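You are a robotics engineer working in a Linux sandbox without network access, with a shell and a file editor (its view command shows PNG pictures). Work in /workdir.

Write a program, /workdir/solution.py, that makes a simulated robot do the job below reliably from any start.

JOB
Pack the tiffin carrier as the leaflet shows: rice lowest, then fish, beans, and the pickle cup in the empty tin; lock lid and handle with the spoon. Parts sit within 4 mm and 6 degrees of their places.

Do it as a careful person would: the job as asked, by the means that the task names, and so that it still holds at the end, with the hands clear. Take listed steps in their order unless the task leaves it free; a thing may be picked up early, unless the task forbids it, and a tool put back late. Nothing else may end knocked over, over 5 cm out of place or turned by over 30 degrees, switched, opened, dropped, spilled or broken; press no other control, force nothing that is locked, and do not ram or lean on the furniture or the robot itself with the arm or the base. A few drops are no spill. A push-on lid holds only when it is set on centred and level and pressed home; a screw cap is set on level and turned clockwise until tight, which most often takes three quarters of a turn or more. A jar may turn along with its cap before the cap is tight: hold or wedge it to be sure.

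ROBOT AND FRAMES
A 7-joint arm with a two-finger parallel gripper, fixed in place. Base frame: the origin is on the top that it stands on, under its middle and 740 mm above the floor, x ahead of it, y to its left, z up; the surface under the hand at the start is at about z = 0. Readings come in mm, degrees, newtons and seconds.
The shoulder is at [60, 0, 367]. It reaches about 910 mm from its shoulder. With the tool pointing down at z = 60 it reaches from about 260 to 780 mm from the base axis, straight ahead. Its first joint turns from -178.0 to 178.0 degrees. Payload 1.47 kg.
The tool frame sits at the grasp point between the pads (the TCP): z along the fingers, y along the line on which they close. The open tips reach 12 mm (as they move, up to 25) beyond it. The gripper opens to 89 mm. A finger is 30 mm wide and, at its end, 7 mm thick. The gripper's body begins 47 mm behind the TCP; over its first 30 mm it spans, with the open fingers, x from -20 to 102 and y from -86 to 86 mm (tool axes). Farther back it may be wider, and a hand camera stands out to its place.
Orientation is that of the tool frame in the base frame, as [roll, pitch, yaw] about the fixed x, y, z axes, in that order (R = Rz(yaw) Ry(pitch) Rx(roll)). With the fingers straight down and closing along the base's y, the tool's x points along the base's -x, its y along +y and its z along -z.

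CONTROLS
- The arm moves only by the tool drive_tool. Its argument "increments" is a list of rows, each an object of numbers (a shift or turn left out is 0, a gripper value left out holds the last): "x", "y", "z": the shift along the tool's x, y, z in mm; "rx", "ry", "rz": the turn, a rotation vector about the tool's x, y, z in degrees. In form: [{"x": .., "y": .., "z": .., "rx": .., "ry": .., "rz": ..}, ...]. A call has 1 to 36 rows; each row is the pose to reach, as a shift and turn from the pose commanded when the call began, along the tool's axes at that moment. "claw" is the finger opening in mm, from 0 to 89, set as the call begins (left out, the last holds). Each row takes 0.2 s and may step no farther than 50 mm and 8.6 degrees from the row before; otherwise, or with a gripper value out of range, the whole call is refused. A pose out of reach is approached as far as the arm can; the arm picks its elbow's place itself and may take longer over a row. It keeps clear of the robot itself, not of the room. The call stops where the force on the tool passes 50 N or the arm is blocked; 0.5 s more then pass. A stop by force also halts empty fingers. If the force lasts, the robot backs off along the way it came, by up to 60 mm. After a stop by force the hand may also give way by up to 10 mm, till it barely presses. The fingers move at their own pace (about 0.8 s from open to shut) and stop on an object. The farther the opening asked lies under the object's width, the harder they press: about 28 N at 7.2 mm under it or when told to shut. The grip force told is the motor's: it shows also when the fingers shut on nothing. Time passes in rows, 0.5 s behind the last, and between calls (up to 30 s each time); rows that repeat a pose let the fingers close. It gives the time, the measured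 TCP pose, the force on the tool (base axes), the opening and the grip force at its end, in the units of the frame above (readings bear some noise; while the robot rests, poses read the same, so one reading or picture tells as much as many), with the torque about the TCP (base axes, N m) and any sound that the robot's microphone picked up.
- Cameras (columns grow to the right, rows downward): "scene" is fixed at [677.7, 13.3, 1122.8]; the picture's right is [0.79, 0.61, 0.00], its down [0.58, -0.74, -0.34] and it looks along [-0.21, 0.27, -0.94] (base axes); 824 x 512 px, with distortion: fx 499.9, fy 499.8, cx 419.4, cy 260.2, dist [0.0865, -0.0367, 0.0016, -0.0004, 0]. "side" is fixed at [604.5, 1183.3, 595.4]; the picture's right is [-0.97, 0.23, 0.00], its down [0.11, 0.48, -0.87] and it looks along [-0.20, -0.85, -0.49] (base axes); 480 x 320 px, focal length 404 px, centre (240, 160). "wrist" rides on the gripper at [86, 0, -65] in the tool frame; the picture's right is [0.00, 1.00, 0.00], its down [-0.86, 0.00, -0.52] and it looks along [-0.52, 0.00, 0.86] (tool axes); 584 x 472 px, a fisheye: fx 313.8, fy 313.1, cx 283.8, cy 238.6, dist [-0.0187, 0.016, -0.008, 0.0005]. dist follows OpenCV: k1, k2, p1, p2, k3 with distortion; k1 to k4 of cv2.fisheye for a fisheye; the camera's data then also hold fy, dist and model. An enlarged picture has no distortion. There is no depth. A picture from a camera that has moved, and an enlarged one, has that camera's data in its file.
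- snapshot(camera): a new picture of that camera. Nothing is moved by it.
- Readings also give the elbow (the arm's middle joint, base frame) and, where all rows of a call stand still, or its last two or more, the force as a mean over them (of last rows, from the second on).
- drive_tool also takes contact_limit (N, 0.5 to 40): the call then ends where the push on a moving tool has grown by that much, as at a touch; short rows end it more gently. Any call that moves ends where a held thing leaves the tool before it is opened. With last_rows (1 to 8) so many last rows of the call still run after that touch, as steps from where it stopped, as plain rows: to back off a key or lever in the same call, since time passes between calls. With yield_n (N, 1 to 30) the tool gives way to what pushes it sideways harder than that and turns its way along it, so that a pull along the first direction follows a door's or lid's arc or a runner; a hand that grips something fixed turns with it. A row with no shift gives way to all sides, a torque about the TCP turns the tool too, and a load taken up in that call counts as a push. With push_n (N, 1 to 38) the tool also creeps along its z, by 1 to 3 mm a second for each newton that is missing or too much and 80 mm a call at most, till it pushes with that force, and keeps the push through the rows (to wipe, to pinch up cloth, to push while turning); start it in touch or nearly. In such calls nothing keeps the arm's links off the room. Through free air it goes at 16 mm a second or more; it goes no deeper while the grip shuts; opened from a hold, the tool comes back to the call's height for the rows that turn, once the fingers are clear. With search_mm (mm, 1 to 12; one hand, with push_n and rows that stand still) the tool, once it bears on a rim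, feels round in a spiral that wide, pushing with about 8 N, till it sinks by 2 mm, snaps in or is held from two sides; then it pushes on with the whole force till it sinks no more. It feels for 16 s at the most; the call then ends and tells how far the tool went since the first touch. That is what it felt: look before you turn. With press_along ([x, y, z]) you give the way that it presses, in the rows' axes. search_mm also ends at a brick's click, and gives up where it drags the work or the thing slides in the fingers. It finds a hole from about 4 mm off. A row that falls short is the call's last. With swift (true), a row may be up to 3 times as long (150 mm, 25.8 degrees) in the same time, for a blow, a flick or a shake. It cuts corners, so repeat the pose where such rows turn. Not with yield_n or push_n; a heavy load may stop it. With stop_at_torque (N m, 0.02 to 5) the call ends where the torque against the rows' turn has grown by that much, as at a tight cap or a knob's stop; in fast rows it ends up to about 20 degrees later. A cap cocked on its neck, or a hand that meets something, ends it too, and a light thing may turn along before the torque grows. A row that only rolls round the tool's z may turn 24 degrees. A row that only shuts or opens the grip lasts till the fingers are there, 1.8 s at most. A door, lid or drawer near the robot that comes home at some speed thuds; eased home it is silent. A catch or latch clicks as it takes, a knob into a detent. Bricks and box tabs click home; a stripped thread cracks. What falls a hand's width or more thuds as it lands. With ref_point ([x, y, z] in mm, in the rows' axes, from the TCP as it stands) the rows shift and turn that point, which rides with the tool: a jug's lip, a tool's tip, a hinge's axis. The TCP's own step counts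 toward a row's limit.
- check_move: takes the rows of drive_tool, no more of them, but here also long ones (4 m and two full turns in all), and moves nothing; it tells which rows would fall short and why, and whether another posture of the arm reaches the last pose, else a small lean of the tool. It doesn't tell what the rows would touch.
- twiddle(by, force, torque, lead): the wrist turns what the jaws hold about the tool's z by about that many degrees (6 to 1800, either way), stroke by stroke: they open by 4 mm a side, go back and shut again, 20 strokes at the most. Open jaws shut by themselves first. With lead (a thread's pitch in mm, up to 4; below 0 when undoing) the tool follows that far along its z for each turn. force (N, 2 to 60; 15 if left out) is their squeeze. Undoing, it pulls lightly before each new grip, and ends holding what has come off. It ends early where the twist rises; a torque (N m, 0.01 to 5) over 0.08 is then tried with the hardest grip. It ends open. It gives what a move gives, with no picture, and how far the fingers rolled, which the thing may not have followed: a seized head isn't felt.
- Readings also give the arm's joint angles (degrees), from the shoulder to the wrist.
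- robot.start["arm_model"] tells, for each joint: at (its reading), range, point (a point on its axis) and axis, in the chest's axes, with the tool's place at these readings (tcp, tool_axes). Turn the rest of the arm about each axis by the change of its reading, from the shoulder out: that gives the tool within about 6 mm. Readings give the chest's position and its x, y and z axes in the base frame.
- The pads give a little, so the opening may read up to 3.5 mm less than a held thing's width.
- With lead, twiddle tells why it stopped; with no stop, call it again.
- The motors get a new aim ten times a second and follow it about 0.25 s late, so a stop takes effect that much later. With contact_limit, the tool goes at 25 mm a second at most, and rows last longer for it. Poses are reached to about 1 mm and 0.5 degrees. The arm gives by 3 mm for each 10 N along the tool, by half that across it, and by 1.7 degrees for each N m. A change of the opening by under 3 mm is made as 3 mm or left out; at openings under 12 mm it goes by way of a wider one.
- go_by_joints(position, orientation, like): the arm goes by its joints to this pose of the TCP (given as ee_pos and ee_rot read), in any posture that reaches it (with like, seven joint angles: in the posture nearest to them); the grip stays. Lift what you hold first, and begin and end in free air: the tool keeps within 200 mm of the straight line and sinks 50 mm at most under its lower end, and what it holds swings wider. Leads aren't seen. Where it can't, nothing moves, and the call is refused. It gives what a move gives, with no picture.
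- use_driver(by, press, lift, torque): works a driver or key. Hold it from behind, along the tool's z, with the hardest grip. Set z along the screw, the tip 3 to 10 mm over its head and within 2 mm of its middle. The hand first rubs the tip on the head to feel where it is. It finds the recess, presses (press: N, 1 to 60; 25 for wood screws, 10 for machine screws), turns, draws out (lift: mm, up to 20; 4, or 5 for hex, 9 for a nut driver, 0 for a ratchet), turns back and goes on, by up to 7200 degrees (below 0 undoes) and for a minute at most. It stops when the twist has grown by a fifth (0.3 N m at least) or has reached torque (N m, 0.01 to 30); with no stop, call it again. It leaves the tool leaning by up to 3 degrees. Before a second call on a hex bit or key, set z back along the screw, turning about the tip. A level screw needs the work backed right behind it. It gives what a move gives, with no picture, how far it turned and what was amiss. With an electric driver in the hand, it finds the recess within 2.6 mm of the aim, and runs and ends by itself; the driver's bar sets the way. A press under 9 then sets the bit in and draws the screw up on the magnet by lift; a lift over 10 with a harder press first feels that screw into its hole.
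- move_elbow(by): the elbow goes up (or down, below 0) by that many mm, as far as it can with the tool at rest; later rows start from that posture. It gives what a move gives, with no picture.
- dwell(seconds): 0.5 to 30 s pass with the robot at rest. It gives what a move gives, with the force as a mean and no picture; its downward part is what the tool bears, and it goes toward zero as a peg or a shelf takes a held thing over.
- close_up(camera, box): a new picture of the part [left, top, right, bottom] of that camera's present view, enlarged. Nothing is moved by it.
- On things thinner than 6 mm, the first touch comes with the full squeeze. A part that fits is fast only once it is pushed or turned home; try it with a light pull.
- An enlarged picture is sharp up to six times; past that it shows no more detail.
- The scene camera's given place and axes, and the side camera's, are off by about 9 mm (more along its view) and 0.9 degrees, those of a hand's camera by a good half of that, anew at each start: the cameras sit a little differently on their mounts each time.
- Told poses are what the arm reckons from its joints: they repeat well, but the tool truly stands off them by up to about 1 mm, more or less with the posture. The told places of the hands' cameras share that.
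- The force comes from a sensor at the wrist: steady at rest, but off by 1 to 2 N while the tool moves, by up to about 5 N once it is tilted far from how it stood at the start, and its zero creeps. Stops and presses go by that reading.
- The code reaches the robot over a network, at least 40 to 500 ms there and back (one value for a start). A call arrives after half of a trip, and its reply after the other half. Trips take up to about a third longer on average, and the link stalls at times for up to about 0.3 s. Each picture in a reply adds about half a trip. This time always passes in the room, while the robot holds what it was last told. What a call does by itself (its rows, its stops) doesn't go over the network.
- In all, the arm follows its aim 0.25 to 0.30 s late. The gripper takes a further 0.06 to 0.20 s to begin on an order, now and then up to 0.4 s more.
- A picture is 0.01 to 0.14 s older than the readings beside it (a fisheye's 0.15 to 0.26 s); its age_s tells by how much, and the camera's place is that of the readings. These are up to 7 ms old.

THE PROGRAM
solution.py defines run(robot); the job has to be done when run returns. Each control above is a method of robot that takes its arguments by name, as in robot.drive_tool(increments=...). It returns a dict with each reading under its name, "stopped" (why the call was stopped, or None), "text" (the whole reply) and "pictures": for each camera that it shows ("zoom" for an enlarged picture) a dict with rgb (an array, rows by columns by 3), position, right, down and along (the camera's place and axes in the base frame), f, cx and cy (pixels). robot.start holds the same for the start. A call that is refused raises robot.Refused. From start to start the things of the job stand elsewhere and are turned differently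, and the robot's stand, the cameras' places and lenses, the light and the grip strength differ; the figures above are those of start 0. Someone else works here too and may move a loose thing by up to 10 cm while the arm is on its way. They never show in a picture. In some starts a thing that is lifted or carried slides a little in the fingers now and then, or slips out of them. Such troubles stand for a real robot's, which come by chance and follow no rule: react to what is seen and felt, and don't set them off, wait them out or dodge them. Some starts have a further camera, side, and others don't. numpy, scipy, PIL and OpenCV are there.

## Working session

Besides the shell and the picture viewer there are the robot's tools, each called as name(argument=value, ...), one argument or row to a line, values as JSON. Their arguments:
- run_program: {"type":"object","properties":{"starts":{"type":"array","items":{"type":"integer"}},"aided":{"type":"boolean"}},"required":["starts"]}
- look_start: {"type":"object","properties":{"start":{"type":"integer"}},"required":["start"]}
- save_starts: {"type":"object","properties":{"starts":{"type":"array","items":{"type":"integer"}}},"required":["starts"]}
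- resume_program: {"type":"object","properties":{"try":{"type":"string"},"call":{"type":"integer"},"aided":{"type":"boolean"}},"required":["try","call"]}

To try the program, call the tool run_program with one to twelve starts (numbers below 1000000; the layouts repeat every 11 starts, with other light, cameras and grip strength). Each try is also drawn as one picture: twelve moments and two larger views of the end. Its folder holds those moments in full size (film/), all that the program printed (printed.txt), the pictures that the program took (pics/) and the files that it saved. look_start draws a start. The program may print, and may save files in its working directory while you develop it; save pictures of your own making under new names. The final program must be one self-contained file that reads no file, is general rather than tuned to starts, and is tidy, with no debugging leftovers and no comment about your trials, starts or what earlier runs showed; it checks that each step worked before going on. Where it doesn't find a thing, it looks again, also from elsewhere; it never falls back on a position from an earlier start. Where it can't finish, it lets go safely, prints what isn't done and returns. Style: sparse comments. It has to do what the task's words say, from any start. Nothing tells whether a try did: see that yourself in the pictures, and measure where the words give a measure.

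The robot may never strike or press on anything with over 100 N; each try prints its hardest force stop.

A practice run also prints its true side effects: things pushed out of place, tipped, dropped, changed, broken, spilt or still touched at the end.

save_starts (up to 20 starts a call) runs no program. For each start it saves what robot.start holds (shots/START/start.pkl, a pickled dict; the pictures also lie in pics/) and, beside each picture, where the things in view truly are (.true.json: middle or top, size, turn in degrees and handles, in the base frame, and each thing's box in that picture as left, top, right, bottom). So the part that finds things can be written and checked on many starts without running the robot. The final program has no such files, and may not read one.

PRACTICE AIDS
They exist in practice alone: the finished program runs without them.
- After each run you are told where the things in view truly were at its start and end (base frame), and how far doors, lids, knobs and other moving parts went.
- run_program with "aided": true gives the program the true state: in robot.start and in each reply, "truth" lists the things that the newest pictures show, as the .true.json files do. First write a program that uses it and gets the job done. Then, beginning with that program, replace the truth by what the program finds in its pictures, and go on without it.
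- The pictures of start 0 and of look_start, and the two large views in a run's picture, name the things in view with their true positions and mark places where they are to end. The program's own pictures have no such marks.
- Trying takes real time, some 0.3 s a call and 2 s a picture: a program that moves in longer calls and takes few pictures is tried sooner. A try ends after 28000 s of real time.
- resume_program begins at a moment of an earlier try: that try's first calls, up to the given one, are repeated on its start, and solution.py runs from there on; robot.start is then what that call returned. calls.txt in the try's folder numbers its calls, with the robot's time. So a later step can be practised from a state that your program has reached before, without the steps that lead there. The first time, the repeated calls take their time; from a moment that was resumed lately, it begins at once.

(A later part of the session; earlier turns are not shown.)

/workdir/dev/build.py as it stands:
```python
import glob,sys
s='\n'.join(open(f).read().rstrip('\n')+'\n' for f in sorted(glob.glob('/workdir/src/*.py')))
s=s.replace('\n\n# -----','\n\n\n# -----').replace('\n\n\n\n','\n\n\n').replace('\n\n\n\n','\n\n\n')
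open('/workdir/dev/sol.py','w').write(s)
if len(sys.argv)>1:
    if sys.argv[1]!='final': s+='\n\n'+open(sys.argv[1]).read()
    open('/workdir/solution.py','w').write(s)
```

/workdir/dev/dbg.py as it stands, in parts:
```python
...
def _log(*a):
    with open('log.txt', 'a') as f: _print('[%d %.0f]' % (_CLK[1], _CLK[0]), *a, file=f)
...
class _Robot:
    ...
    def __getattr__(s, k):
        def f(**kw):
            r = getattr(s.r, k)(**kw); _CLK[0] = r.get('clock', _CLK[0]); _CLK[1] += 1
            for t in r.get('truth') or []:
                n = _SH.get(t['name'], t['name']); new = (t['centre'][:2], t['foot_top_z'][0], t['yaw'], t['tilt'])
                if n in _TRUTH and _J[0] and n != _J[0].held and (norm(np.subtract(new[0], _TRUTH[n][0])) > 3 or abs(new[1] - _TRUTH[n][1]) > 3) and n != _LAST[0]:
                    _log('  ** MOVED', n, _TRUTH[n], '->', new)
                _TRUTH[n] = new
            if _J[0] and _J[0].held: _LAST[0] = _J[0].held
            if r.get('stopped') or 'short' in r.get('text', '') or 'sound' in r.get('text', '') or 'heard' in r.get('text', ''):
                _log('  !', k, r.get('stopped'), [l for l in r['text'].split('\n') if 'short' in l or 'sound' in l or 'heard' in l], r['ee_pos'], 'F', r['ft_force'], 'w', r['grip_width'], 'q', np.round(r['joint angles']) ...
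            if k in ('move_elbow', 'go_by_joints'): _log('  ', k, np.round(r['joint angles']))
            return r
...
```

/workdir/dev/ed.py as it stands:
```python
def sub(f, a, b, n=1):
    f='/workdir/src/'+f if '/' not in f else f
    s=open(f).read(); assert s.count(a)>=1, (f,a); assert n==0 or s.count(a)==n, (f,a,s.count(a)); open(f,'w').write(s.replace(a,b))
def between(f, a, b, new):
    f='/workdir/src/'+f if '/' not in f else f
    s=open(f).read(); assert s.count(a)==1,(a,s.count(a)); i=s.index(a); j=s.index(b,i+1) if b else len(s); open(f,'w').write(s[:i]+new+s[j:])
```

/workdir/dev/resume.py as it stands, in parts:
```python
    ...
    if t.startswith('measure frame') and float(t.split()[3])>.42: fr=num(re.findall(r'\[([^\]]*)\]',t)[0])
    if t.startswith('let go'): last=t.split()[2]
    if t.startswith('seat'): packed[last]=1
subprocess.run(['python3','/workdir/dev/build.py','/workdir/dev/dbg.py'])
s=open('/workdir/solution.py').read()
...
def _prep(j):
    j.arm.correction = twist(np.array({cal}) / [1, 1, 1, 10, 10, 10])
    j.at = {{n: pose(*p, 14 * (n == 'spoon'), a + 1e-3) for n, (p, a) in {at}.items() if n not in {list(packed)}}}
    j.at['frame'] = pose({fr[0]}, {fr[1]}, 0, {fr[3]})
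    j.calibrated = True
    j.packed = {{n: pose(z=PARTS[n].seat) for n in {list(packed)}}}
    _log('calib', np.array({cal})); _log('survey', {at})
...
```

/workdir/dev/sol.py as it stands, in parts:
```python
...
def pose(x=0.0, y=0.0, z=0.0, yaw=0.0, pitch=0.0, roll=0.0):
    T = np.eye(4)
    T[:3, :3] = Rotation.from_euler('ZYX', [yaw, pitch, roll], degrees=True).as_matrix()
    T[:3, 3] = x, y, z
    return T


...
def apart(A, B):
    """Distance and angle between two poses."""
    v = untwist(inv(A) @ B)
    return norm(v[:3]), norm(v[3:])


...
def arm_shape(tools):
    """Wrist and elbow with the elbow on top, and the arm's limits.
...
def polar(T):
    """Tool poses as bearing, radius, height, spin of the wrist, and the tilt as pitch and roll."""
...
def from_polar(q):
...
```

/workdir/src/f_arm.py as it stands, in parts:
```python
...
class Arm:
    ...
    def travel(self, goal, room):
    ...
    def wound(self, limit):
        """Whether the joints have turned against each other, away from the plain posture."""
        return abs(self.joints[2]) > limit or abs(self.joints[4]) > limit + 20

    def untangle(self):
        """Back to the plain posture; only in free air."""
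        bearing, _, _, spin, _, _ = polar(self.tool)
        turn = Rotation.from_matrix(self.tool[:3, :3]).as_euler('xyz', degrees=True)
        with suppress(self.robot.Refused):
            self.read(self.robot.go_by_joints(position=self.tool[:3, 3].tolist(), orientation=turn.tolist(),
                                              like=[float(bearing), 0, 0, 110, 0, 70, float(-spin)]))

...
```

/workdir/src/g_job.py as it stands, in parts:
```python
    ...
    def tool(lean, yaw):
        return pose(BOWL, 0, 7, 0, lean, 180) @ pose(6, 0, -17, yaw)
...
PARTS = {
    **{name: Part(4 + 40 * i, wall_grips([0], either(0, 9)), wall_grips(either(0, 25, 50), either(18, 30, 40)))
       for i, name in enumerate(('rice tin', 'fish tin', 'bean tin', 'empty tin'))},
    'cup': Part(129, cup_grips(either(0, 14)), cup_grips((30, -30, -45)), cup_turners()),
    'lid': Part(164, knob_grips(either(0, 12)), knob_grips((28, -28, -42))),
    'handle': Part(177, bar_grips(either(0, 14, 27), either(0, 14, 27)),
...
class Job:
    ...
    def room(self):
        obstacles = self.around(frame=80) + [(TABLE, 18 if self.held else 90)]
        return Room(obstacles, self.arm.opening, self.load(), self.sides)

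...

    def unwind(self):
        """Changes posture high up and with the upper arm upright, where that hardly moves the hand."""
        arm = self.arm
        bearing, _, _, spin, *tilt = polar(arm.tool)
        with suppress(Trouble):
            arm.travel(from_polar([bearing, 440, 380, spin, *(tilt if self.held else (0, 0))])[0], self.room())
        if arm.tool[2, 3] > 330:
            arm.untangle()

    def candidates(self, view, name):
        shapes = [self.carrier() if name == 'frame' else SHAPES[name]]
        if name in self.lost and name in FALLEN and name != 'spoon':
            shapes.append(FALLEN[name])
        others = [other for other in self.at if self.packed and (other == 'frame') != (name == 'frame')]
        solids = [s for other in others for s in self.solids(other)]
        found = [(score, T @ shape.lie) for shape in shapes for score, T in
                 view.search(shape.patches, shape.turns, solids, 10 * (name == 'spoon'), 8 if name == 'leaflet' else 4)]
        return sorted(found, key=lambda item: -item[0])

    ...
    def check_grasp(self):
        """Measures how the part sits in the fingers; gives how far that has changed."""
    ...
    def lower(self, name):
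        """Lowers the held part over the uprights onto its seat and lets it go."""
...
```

```bash
cd /workdir; python3 - <<'EOF'
import sys; sys.path.insert(0,'dev')
from ed import *
sub('/workdir/dev/resume.py',"last=t.split()[2]","last=t[7:].split(' [')[0]")
sub('/workdir/dev/dbg.py',"if k in ('move_elbow', 'go_by_joints'): _log('  ', k, np.round(r['joint angles']))","if k in ('move_elbow', 'go_by_joints'): _log('  ', k, np.round(r['ee_pos']), np.round(r['joint angles']))")
EOF
cat >> dev/dbg.py <<'EOF'
_uw = Job.unwind
def _u(j):
    _log('unwind', j.held, polar(j.arm.tool), np.round(j.arm.joints)); _uw(j)
Job.unwind = _u
EOF
cat > dev/ex11.py <<'EOF'
def _prep2(j):
    _prep(j); j.at['handle'] = j.at['frame'] @ pose(z=177)
Job.prepare = _prep2
EOF
python3 dev/resume.py 033_start99 294 dev/ex11.py
```

```text
(no output)
```

resume_program(
  try="033_start99",
  call=294,
  aided=true,
)

```text
start 99: the program ran to its end; ended at 770 s after 67 calls; force stops 0; side effects: none; picture: runs/034_start99/film.png
truly, at the start (base frame, mm): carrier frame middle [347.0, 258.0, 106.0], turned -38.0 degrees; rice tin middle [556.0, 8.0, 23.0], turned 59.0 degrees; chilli fish tin middle [497.0, 540.0, 23.0], turned -136.0 degrees; bean tin middle [283.0, 82.0, 23.0], turned 65.0 degrees; empty tin middle [268.0, 480.0, 23.0], turned -59.0 degrees; pickle cup middle [407.0, 66.0, 15.0], turned -23.0 degrees; carrier lid middle [266.0, -117.0, 13.0], turned 79.0 degrees; carrying handle middle [263.0, 713.0, 30.0], turned 42.0 degrees; locking spoon middle [519.0, 228.0, 19.0], turned 80.0 degrees; spoon rest middle [517.0, 216.0, 10.0], turned 80.0 degrees
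truly, at the end (base frame, mm): carrier frame middle [348.0, 259.0, 106.0], turned -37.0 degrees; rice tin middle [348.0, 260.0, 27.0], turned -38.0 degrees; chilli fish tin middle [348.0, 259.0, 67.0], turned 143.0 degrees; bean tin middle [348.0, 258.0, 107.0], turned -37.0 degrees; empty tin middle [347.0, 259.0, 147.0], turned 142.0 degrees; pickle cup middle [346.0, 259.0, 144.0], turned -31.0 degrees; carrier lid middle [347.0, 258.0, 177.0], turned 142.0 degrees; carrying handle middle [348.0, 259.0, 207.0], turned -37.0 degrees; locking spoon middle [359.0, 249.0, 190.0], turned -37.0 degrees; spoon rest middle [517.0, 216.0, 10.0], turned 80.0 degrees
The carrier is packed and locked.
```

```bash
cd /workdir; W=250 dev/lg 034_start99 | grep -v 'search v' | head -14
cat > dev/ex12.py <<'EOF'
def _prep2(j):
    _prep(j)
    g = [g for g in PARTS['handle'].grips if apart(g.tool, pose(-1.9, 0, 59.8, 0, -14, 180))[1] < 1][0]
    j.at['handle'] = pose(262.8, 713.6, 0, 43); j.held, j.grip, j.grasp, j._grip = 'handle', g, inv(g.tool), g.tool
    j.check_grasp()
    q = polar(j.arm.tool); _log('now', q, j.arm.joints)
    q[1] -= 70; q[2] += 70; q[0] += 8
    j.travel(from_polar(q)[0]); _log('there', polar(j.arm.tool), j.arm.joints); j.check_grasp()
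    j.lower('handle')
Job.prepare = _prep2
EOF
python3 dev/resume.py 033_start99 269 dev/ex12.py
```

```text
[297 0] calib [-2.1 1.4 10.9 2.8 -0. 3.6]
[297 0] survey {'frame': ([348.0, 258.0], 142), 'handle': ([266.0, 716.0], 40), 'spoon': ([522.0, 228.0], 80), 'cup': ([410.0, 64.0], 0), 'leaflet': ([62.0, 480.0], 88), 'bean tin': ([278.0, 76.0], 0), 'fish tin': ([498.0, 544.0], 0), 'empty tin': ([
[297 0] unwind None [ 48.2 368.3 336.7 -75.5 -13.1 -0.1] [ 174. 38. -127. 137. 19. 64. 60.]
[299 648] move_elbow [353. 328. 380.] [ 158. 18. -118. 116. 16. 73. 62.]
[300 651] go_by_joints [353. 328. 380.] [ 47. -8. 1. 116. 0. 71. 76.]
[302 656] measure frame v1 0.70 [348.3 259. -0.1 142.8] ([348.0, 259.0], 0.0, -37.0, 0)
[303 656] seat v2 0.55 [ 0.1 -1.1 -0. -0.8 -0.4 0.7]
[305 661] measure frame v3 0.63 [348.4 257.8 0. 142.7] ([348.0, 259.0], 0.0, -37.0, 0)
[307 661] survey {'frame': ([348.0, 258.0], 143)}
[310 675] measure spoon v7 0.90 [519.4 227.4 14.2 79.8 -0. -0.3] ([519.0, 228.0], 15.0, 80.0, 0)
[312 675] measure rest v9 0.71 [517.6 216.1 -0.1 79.7] ([517.0, 216.0], 0.0, 80.0, 0)
[312 675] take spoon polar [ 32.6 561.1 34.8 47.2 15. -0.3] grip [ 76. 0. 20.5 0. 15. 180. ]
[315 686] move_elbow [535. 314. 78.] [ 49. 48. -14. 91. 1. 54. -42.]
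[316 686] measure spoon v10 0.84 [520. 226.2 14.3 79.7 0.1 -0. ] ([519.0, 228.0], 15.0, 80.0, 0)
```

resume_program(
  try="033_start99",
  call=269,
  aided=true,
)

```text
start 99: the program ran to its end; ended at 619 s after 9 calls; force stops 0; side effects: tiffin handle is still touched; picture: runs/035_start99/film.png
truly, at the start (base frame, mm): carrier frame middle [347.0, 258.0, 106.0], turned -38.0 degrees; rice tin middle [556.0, 8.0, 23.0], turned 59.0 degrees; chilli fish tin middle [497.0, 540.0, 23.0], turned -136.0 degrees; bean tin middle [283.0, 82.0, 23.0], turned 65.0 degrees; empty tin middle [268.0, 480.0, 23.0], turned -59.0 degrees; pickle cup middle [407.0, 66.0, 15.0], turned -23.0 degrees; carrier lid middle [266.0, -117.0, 13.0], turned 79.0 degrees; carrying handle middle [263.0, 713.0, 30.0], turned 42.0 degrees; locking spoon middle [519.0, 228.0, 19.0], turned 80.0 degrees; spoon rest middle [517.0, 216.0, 10.0], turned 80.0 degrees
truly, at the end (base frame, mm): carrier frame middle [347.0, 259.0, 106.0], turned -38.0 degrees; rice tin middle [348.0, 260.0, 27.0], turned -38.0 degrees; chilli fish tin middle [348.0, 259.0, 67.0], turned 142.0 degrees; bean tin middle [348.0, 258.0, 107.0], turned -37.0 degrees; empty tin middle [346.0, 259.0, 147.0], turned 142.0 degrees; pickle cup middle [346.0, 259.0, 144.0], turned -31.0 degrees; carrier lid middle [346.0, 258.0, 177.0], turned 142.0 degrees; carrying handle middle [309.0, 276.0, 336.0], turned -31.0 degrees; locking spoon middle [519.0, 228.0, 19.0], turned 80.0 degrees; spoon rest middle [517.0, 216.0, 10.0], turned 80.0 degrees; leaflet middle [63.0, 481.0, 133.0], turned 87.0 degrees
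Not done (the arm fell short): handle, spoon
```

```bash
cd /workdir; W=330 dev/lg 035_start99 | tail -n +3
```

```text
[273 0] grasp handle v1 0.49 d=4.2 off [-1.3 0.5 3. 0. 0.7 -0.8] at [348.7 259. 223.5 -36. 0.8 -0.6] ([350.0, 259.0], 225.0, -37.0, 2) F [ 0.1 0.2 -0.7] w 16.8
[273 0] now [ 42. 388.9 286.5 -78.7 -12.5 -0.5] [161.2, 30.0, -117.5, 138.4, 17.1, 55.4, 67.7]
[274 612] ! drive_tool None ["out of reach, approached as far as the arm can: row 4 (row 4: the arm would meet the robot's body; short by 12.0 mm and 1.0 degrees)"] [312.2, 255.9, 316.7] F [0.3, 0.3, -0.9] w 16.8 q [ 169. 40. -125. 140. 23. 64. 61.]
[274 612] unwind handle [ 45.4 359.3 316.7 -78.9 -12.2 -0.5] [ 169. 40. -125. 140. 23. 64. 61.]
[276 617] move_elbow [369. 313. 380.] [ 165. 19. -120. 119. 4. 68. 75.]
[277 619] ! drive_tool None ["out of reach, approached as far as the arm can: row 5 (row 5: the arm would meet the robot's body; short by 12.0 mm and 0.0 degrees)"] [308.7, 276.7, 366.3] F [0.2, 0.4, -0.7] w 16.8 q [ 171. 39. -128. 132. 19. 71. 62.]
[277 619] Not done (the arm fell short): handle, spoon
[277 619] real time 459
```

```bash
cd /workdir; tail -4 runs/035_start99/calls.txt; python3 - <<'EOF'
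import sys; sys.path.insert(0,'dev')
from ed import *
sub('/workdir/dev/dbg.py',"            r = getattr(s.r, k)(**kw); _CLK[0]","""            try: r = getattr(s.r, k)(**kw)
            except s.Refused as e:
                _CLK[1] += 1; _log('  REFUSED', k, e); raise
            _CLK[0]""")
EOF
python3 dev/resume.py 033_start99 269 dev/ex12.py
```

```text
274 612.3 s drive_tool
275 615.7 s drive_tool
276 616.8 s move_elbow
277 619.4 s drive_tool
```

resume_program(
  try="033_start99",
  call=269,
  aided=true,
)

```text
start 99: the program ran to its end; ended at 620 s after 9 calls; force stops 0; side effects: tiffin handle is still touched; picture: runs/036_start99/film.png
truly, at the start (base frame, mm): carrier frame middle [347.0, 258.0, 106.0], turned -38.0 degrees; rice tin middle [556.0, 8.0, 23.0], turned 59.0 degrees; chilli fish tin middle [497.0, 540.0, 23.0], turned -136.0 degrees; bean tin middle [283.0, 82.0, 23.0], turned 65.0 degrees; empty tin middle [268.0, 480.0, 23.0], turned -59.0 degrees; pickle cup middle [407.0, 66.0, 15.0], turned -23.0 degrees; carrier lid middle [266.0, -117.0, 13.0], turned 79.0 degrees; carrying handle middle [263.0, 713.0, 30.0], turned 42.0 degrees; locking spoon middle [519.0, 228.0, 19.0], turned 80.0 degrees; spoon rest middle [517.0, 216.0, 10.0], turned 80.0 degrees
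truly, at the end (base frame, mm): carrier frame middle [347.0, 259.0, 106.0], turned -38.0 degrees; rice tin middle [348.0, 260.0, 27.0], turned -38.0 degrees; chilli fish tin middle [348.0, 259.0, 67.0], turned 142.0 degrees; bean tin middle [348.0, 258.0, 107.0], turned -37.0 degrees; empty tin middle [346.0, 259.0, 147.0], turned 142.0 degrees; carrier lid middle [346.0, 258.0, 177.0], turned 142.0 degrees; carrying handle middle [301.0, 269.0, 334.0], turned -30.0 degrees; locking spoon middle [519.0, 228.0, 19.0], turned 80.0 degrees; leaflet middle [63.0, 481.0, 133.0], turned 87.0 degrees; spoon rest middle [517.0, 216.0, 10.0], turned 80.0 degrees
Not done (the arm fell short): handle, spoon
```

```bash
cd /workdir; W=600 dev/lg 036_start99 | grep -A1 REFUSED
```

```text
[277 617] REFUSED go_by_joints it found no way there; nothing moved
[278 620] ! drive_tool None ["out of reach, approached as far as the arm can: row 6 (row 6: the arm would meet the robot's body; short by 23.0 mm and 1.0 degrees)"] [299.9, 270.0, 364.0] F [0.2, 0.5, -0.8] w 16.8 q [ 175. 39. -130. 134. 18. 70. 63.]
```

```bash
cd /workdir/dev; python3 - <<'EOF'
from ed import *
between('g_job.py',"    def unwind(self):","    def candidates(",'''    def unwind(self):
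        """Changes posture high up and with the elbow a little ahead of the shoulder, where that hardly moves the hand."""
        arm = self.arm
        bearing, _, _, spin, *tilt = polar(arm.tool)
        tools = from_polar([(bearing, r, 380, spin, *(tilt if self.held else (0, 0))) for r in range(400, 700, 20)])
        ahead = polar(tools)[1] - norm(arm_shape(tools)[1][:, :2] - tools[:, :2, 3], axis=1)
        with suppress(Trouble):
            arm.travel(tools[np.abs(ahead - 30).argmin()], self.room())
        if arm.tool[2, 3] > 330 and arm.wound(25):
            arm.untangle()

''')
sub('g_job.py','"""Changes posture high up and with the elbow a little ahead of the shoulder, where that hardly moves the hand."""','"""Changes posture high up, with the elbow just ahead of the shoulder: there it hardly moves the hand."""')
EOF
cd ..; python3 dev/resume.py 033_start99 269 dev/ex12.py
```

```text
(no output)
```

resume_program(
  try="033_start99",
  call=269,
  aided=true,
)

```text
start 99: the program ran to its end; ended at 620 s after 9 calls; force stops 0; side effects: tiffin handle is still touched; picture: runs/037_start99/film.png
truly, at the start (base frame, mm): carrier frame middle [347.0, 258.0, 106.0], turned -38.0 degrees; rice tin middle [556.0, 8.0, 23.0], turned 59.0 degrees; chilli fish tin middle [497.0, 540.0, 23.0], turned -136.0 degrees; bean tin middle [283.0, 82.0, 23.0], turned 65.0 degrees; empty tin middle [268.0, 480.0, 23.0], turned -59.0 degrees; pickle cup middle [407.0, 66.0, 15.0], turned -23.0 degrees; carrier lid middle [266.0, -117.0, 13.0], turned 79.0 degrees; carrying handle middle [263.0, 713.0, 30.0], turned 42.0 degrees; locking spoon middle [519.0, 228.0, 19.0], turned 80.0 degrees; spoon rest middle [517.0, 216.0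, 10.0], turned 80.0 degrees
truly, at the end (base frame, mm): carrier frame middle [347.0, 259.0, 106.0], turned -38.0 degrees; rice tin middle [348.0, 260.0, 27.0], turned -38.0 degrees; chilli fish tin middle [348.0, 259.0, 67.0], turned 142.0 degrees; bean tin middle [348.0, 258.0, 107.0], turned -37.0 degrees; empty tin middle [346.0, 259.0, 147.0], turned 142.0 degrees; carrier lid middle [346.0, 258.0, 177.0], turned 142.0 degrees; carrying handle middle [302.0, 272.0, 333.0], turned -31.0 degrees; locking spoon middle [519.0, 228.0, 19.0], turned 80.0 degrees; leaflet middle [63.0, 481.0, 133.0], turned 87.0 degrees; spoon rest middle [517.0, 216.0, 10.0], turned 80.0 degrees
Not done (the arm fell short): handle, spoon
```

```bash
cd /workdir; W=300 dev/lg 037_start99 | tail -n +3 | grep -v 'search v' | head -24
```

```text
[273 0] grasp handle v1 0.49 d=3.1 off [-1. 0.4 2.2 0.2 0.4 -0.7] at [348.8 259.2 224.2 -36. 1.1 -0.5] ([350.0, 259.0], 225.0, -37.0, 2) F [ 0.1 0.2 -0.7] w 16.8
[273 0] now [ 42. 388.9 286.4 -78.6 -12.5 -0.5] [161.2, 30.0, -117.5, 138.4, 17.1, 55.4, 67.7]
[274 612] ! drive_tool None ["out of reach, approached as far as the arm can: row 4 (row 4: the arm would meet the robot's body; short by 12.0 mm and 1.0 degrees)"] [311.7, 255.5, 316.1] F [0.1, 0.4, -0.8] w 16.8 q [ 169. 41. -125. 140. 23. 63. 61.]
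[274 612] unwind handle [ 45.4 358.7 316.1 -79. -12.2 -0. ] [ 169. 41. -125. 140. 23. 63. 61.]
[276 617] move_elbow [383. 328. 380.] [ 165. 11. -118. 114. -3. 68. 81.]
[277 617] REFUSED go_by_joints it found no way there; nothing moved
[278 620] ! drive_tool None ["out of reach, approached as far as the arm can: row 6 (row 6: the arm would meet the robot's body; short by 7.0 mm and 0.0 degrees)"] [301.4, 272.8, 363.4] F [0.1, 0.3, -0.7] w 16.8 q [ 175. 38. -130. 134. 18. 70. 64.]
[278 620] Not done (the arm fell short): handle, spoon
[278 620] real time 19
```

```bash
cd /workdir; ls; wc -l src/*.py; cat src/f_arm.py
```

```text
dev
pics
runs
shots
solution.py
src
start0
  106 src/a_geom.py
  137 src/b_shapes.py
  115 src/c_view.py
  110 src/d_fit.py
  165 src/e_plan.py
  108 src/f_arm.py
  716 src/g_job.py
 1457 total

# ------------------------------------------------------------------ the robot

class Arm:
    def __init__(self, robot):
        self.robot = robot
        self.read(robot.start)
        self.lens = View(robot.start['pictures']['wrist'])
        self.mount = inv(self.tool) @ self.lens.told
        self.correction, self.scene_shift = np.eye(4), np.eye(4)

    def read(self, reply):
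        self.tool = pose(*reply['ee_pos'], *reply['ee_rot'][::-1])
        self.opening, self.force = reply['grip_width'], np.array(reply['ft_force'], float)
        self.joints, self.elbow = reply['joint angles'], np.array(reply['elbow'], float)
        self.stopped = (reply.get('stopped') or '').split(';')[0]

    def drive(self, path, **options):
        """Runs a row for each pose. False if the robot stopped early."""
        path = list(path)
        while path:
            rows = [untwist(inv(self.tool) @ T) for T in path[:34]]
            rows = rows[:next((i for i, row in enumerate(rows) if norm(row[3:]) > 160), len(rows))]
            aim, path = path[len(rows) - 1], path[len(rows):]
            rows += [] if path else rows[-1:] * 2
            reply = self.robot.drive_tool(
                increments=[dict(zip(('x', 'y', 'z', 'rx', 'ry', 'rz'), row.tolist())) for row in rows], **options)
            self.read(reply)
            if self.stopped:
                return False
            shift, turn = apart(self.tool, aim)
            if shift > 9 or turn > 3:
                raise Trouble('the arm fell short')
        return True

    def line(self, goal, step=15, **options):
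        shift, turn = apart(self.tool, goal)
        n = int(max(shift / step, turn / min(6, step / 2))) + 1
        way = untwist(inv(self.tool) @ goal)
        return self.drive([self.tool @ twist(way * (i + 1) / n) for i in range(n)], **options)

    def settle(self, goal, step=15):
        for _ in range(3):
            shift, turn = apart(self.tool, goal)
            if shift < 0.35 and turn < 0.2:
                return
            if not self.line(goal, step):
                raise Trouble(self.stopped)

    def travel(self, goal, room):
        start = polar(self.tool)
        start[3] = wrap(start[3] + self.joints[6]) - self.joints[6]
        knots = room.route(start, polar(goal))
        length = progress(knots)[-1]
        ways, speed = [0], 0
        while ways[-1] < length:
            speed = min(speed + 6, 24, 4 + np.sqrt(8 * (length - ways[-1])))
            ways.append(ways[-1] + speed)
        path = along(knots, ways[1:])
        rows = 30 if path[:, 2, 2].max() < -0.8 else 8
        for leg in np.array_split(path, len(path) // rows + 1):
            if not self.drive(leg):
                raise Trouble(self.stopped)
            self.raise_elbow()

    def raise_elbow(self):
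        if arm_shape(self.tool[None])[1][0, 2] - self.elbow[2] > 15 and abs(self.joints[6]) < 150:
            self.read(self.robot.move_elbow(by=300))

    def wound(self, limit):
        """Whether the joints have turned against each other, away from the plain posture."""
        return abs(self.joints[2]) > limit or abs(self.joints[4]) > limit + 20

    def untangle(self):
        """Back to the plain posture; only in free air."""
        bearing, _, _, spin, _, _ = polar(self.tool)
        turn = Rotation.from_matrix(self.tool[:3, :3]).as_euler('xyz', degrees=True)
        with suppress(self.robot.Refused):
            self.read(self.robot.go_by_joints(position=self.tool[:3, 3].tolist(), orientation=turn.tolist(),
                                              like=[float(bearing), 0, 0, 110, 0, 70, float(-spin)]))

    def grip(self, opening):
        self.read(self.robot.drive_tool(increments=[{}] * 4, claw=float(opening)))

    def preview(self, tool, blockers=()):
        """The hand camera's view from this tool pose, to judge what it would show."""
        view = View(self.lens.picture, blockers=moved([*hand_solids(self.opening), *blockers], tool))
        view.camera = tool @ self.mount @ self.correction
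        return view

    def scene(self):
        view = View(self.robot.snapshot(camera='scene')['pictures']['scene'])
        view.camera = self.scene_shift @ view.told
        return view

    def snapshot(self, blockers=()):
        picture = self.robot.snapshot(camera='wrist')['pictures']['wrist']
        return View(picture, self.correction, self.preview(self.tool, blockers).blockers)

    def close_up(self, points, margin, blockers=()):
        """An enlarged picture of these points from the hand camera, with margin mm around them."""
        view = self.preview(self.tool, blockers)
        uv = view.project(np.vstack([points + step for step in margin * np.vstack([np.eye(3), -np.eye(3)])]))
        low, high = np.clip(uv.min(0), 0, view.size - 60), np.clip(uv.max(0), 0, view.size)
        corners = [*map(int, low), *map(int, np.maximum(high, low + 60))]
        picture = self.robot.close_up(camera='wrist', box=corners)['pictures']['zoom']
        return View(picture, self.correction, view.blockers)
```

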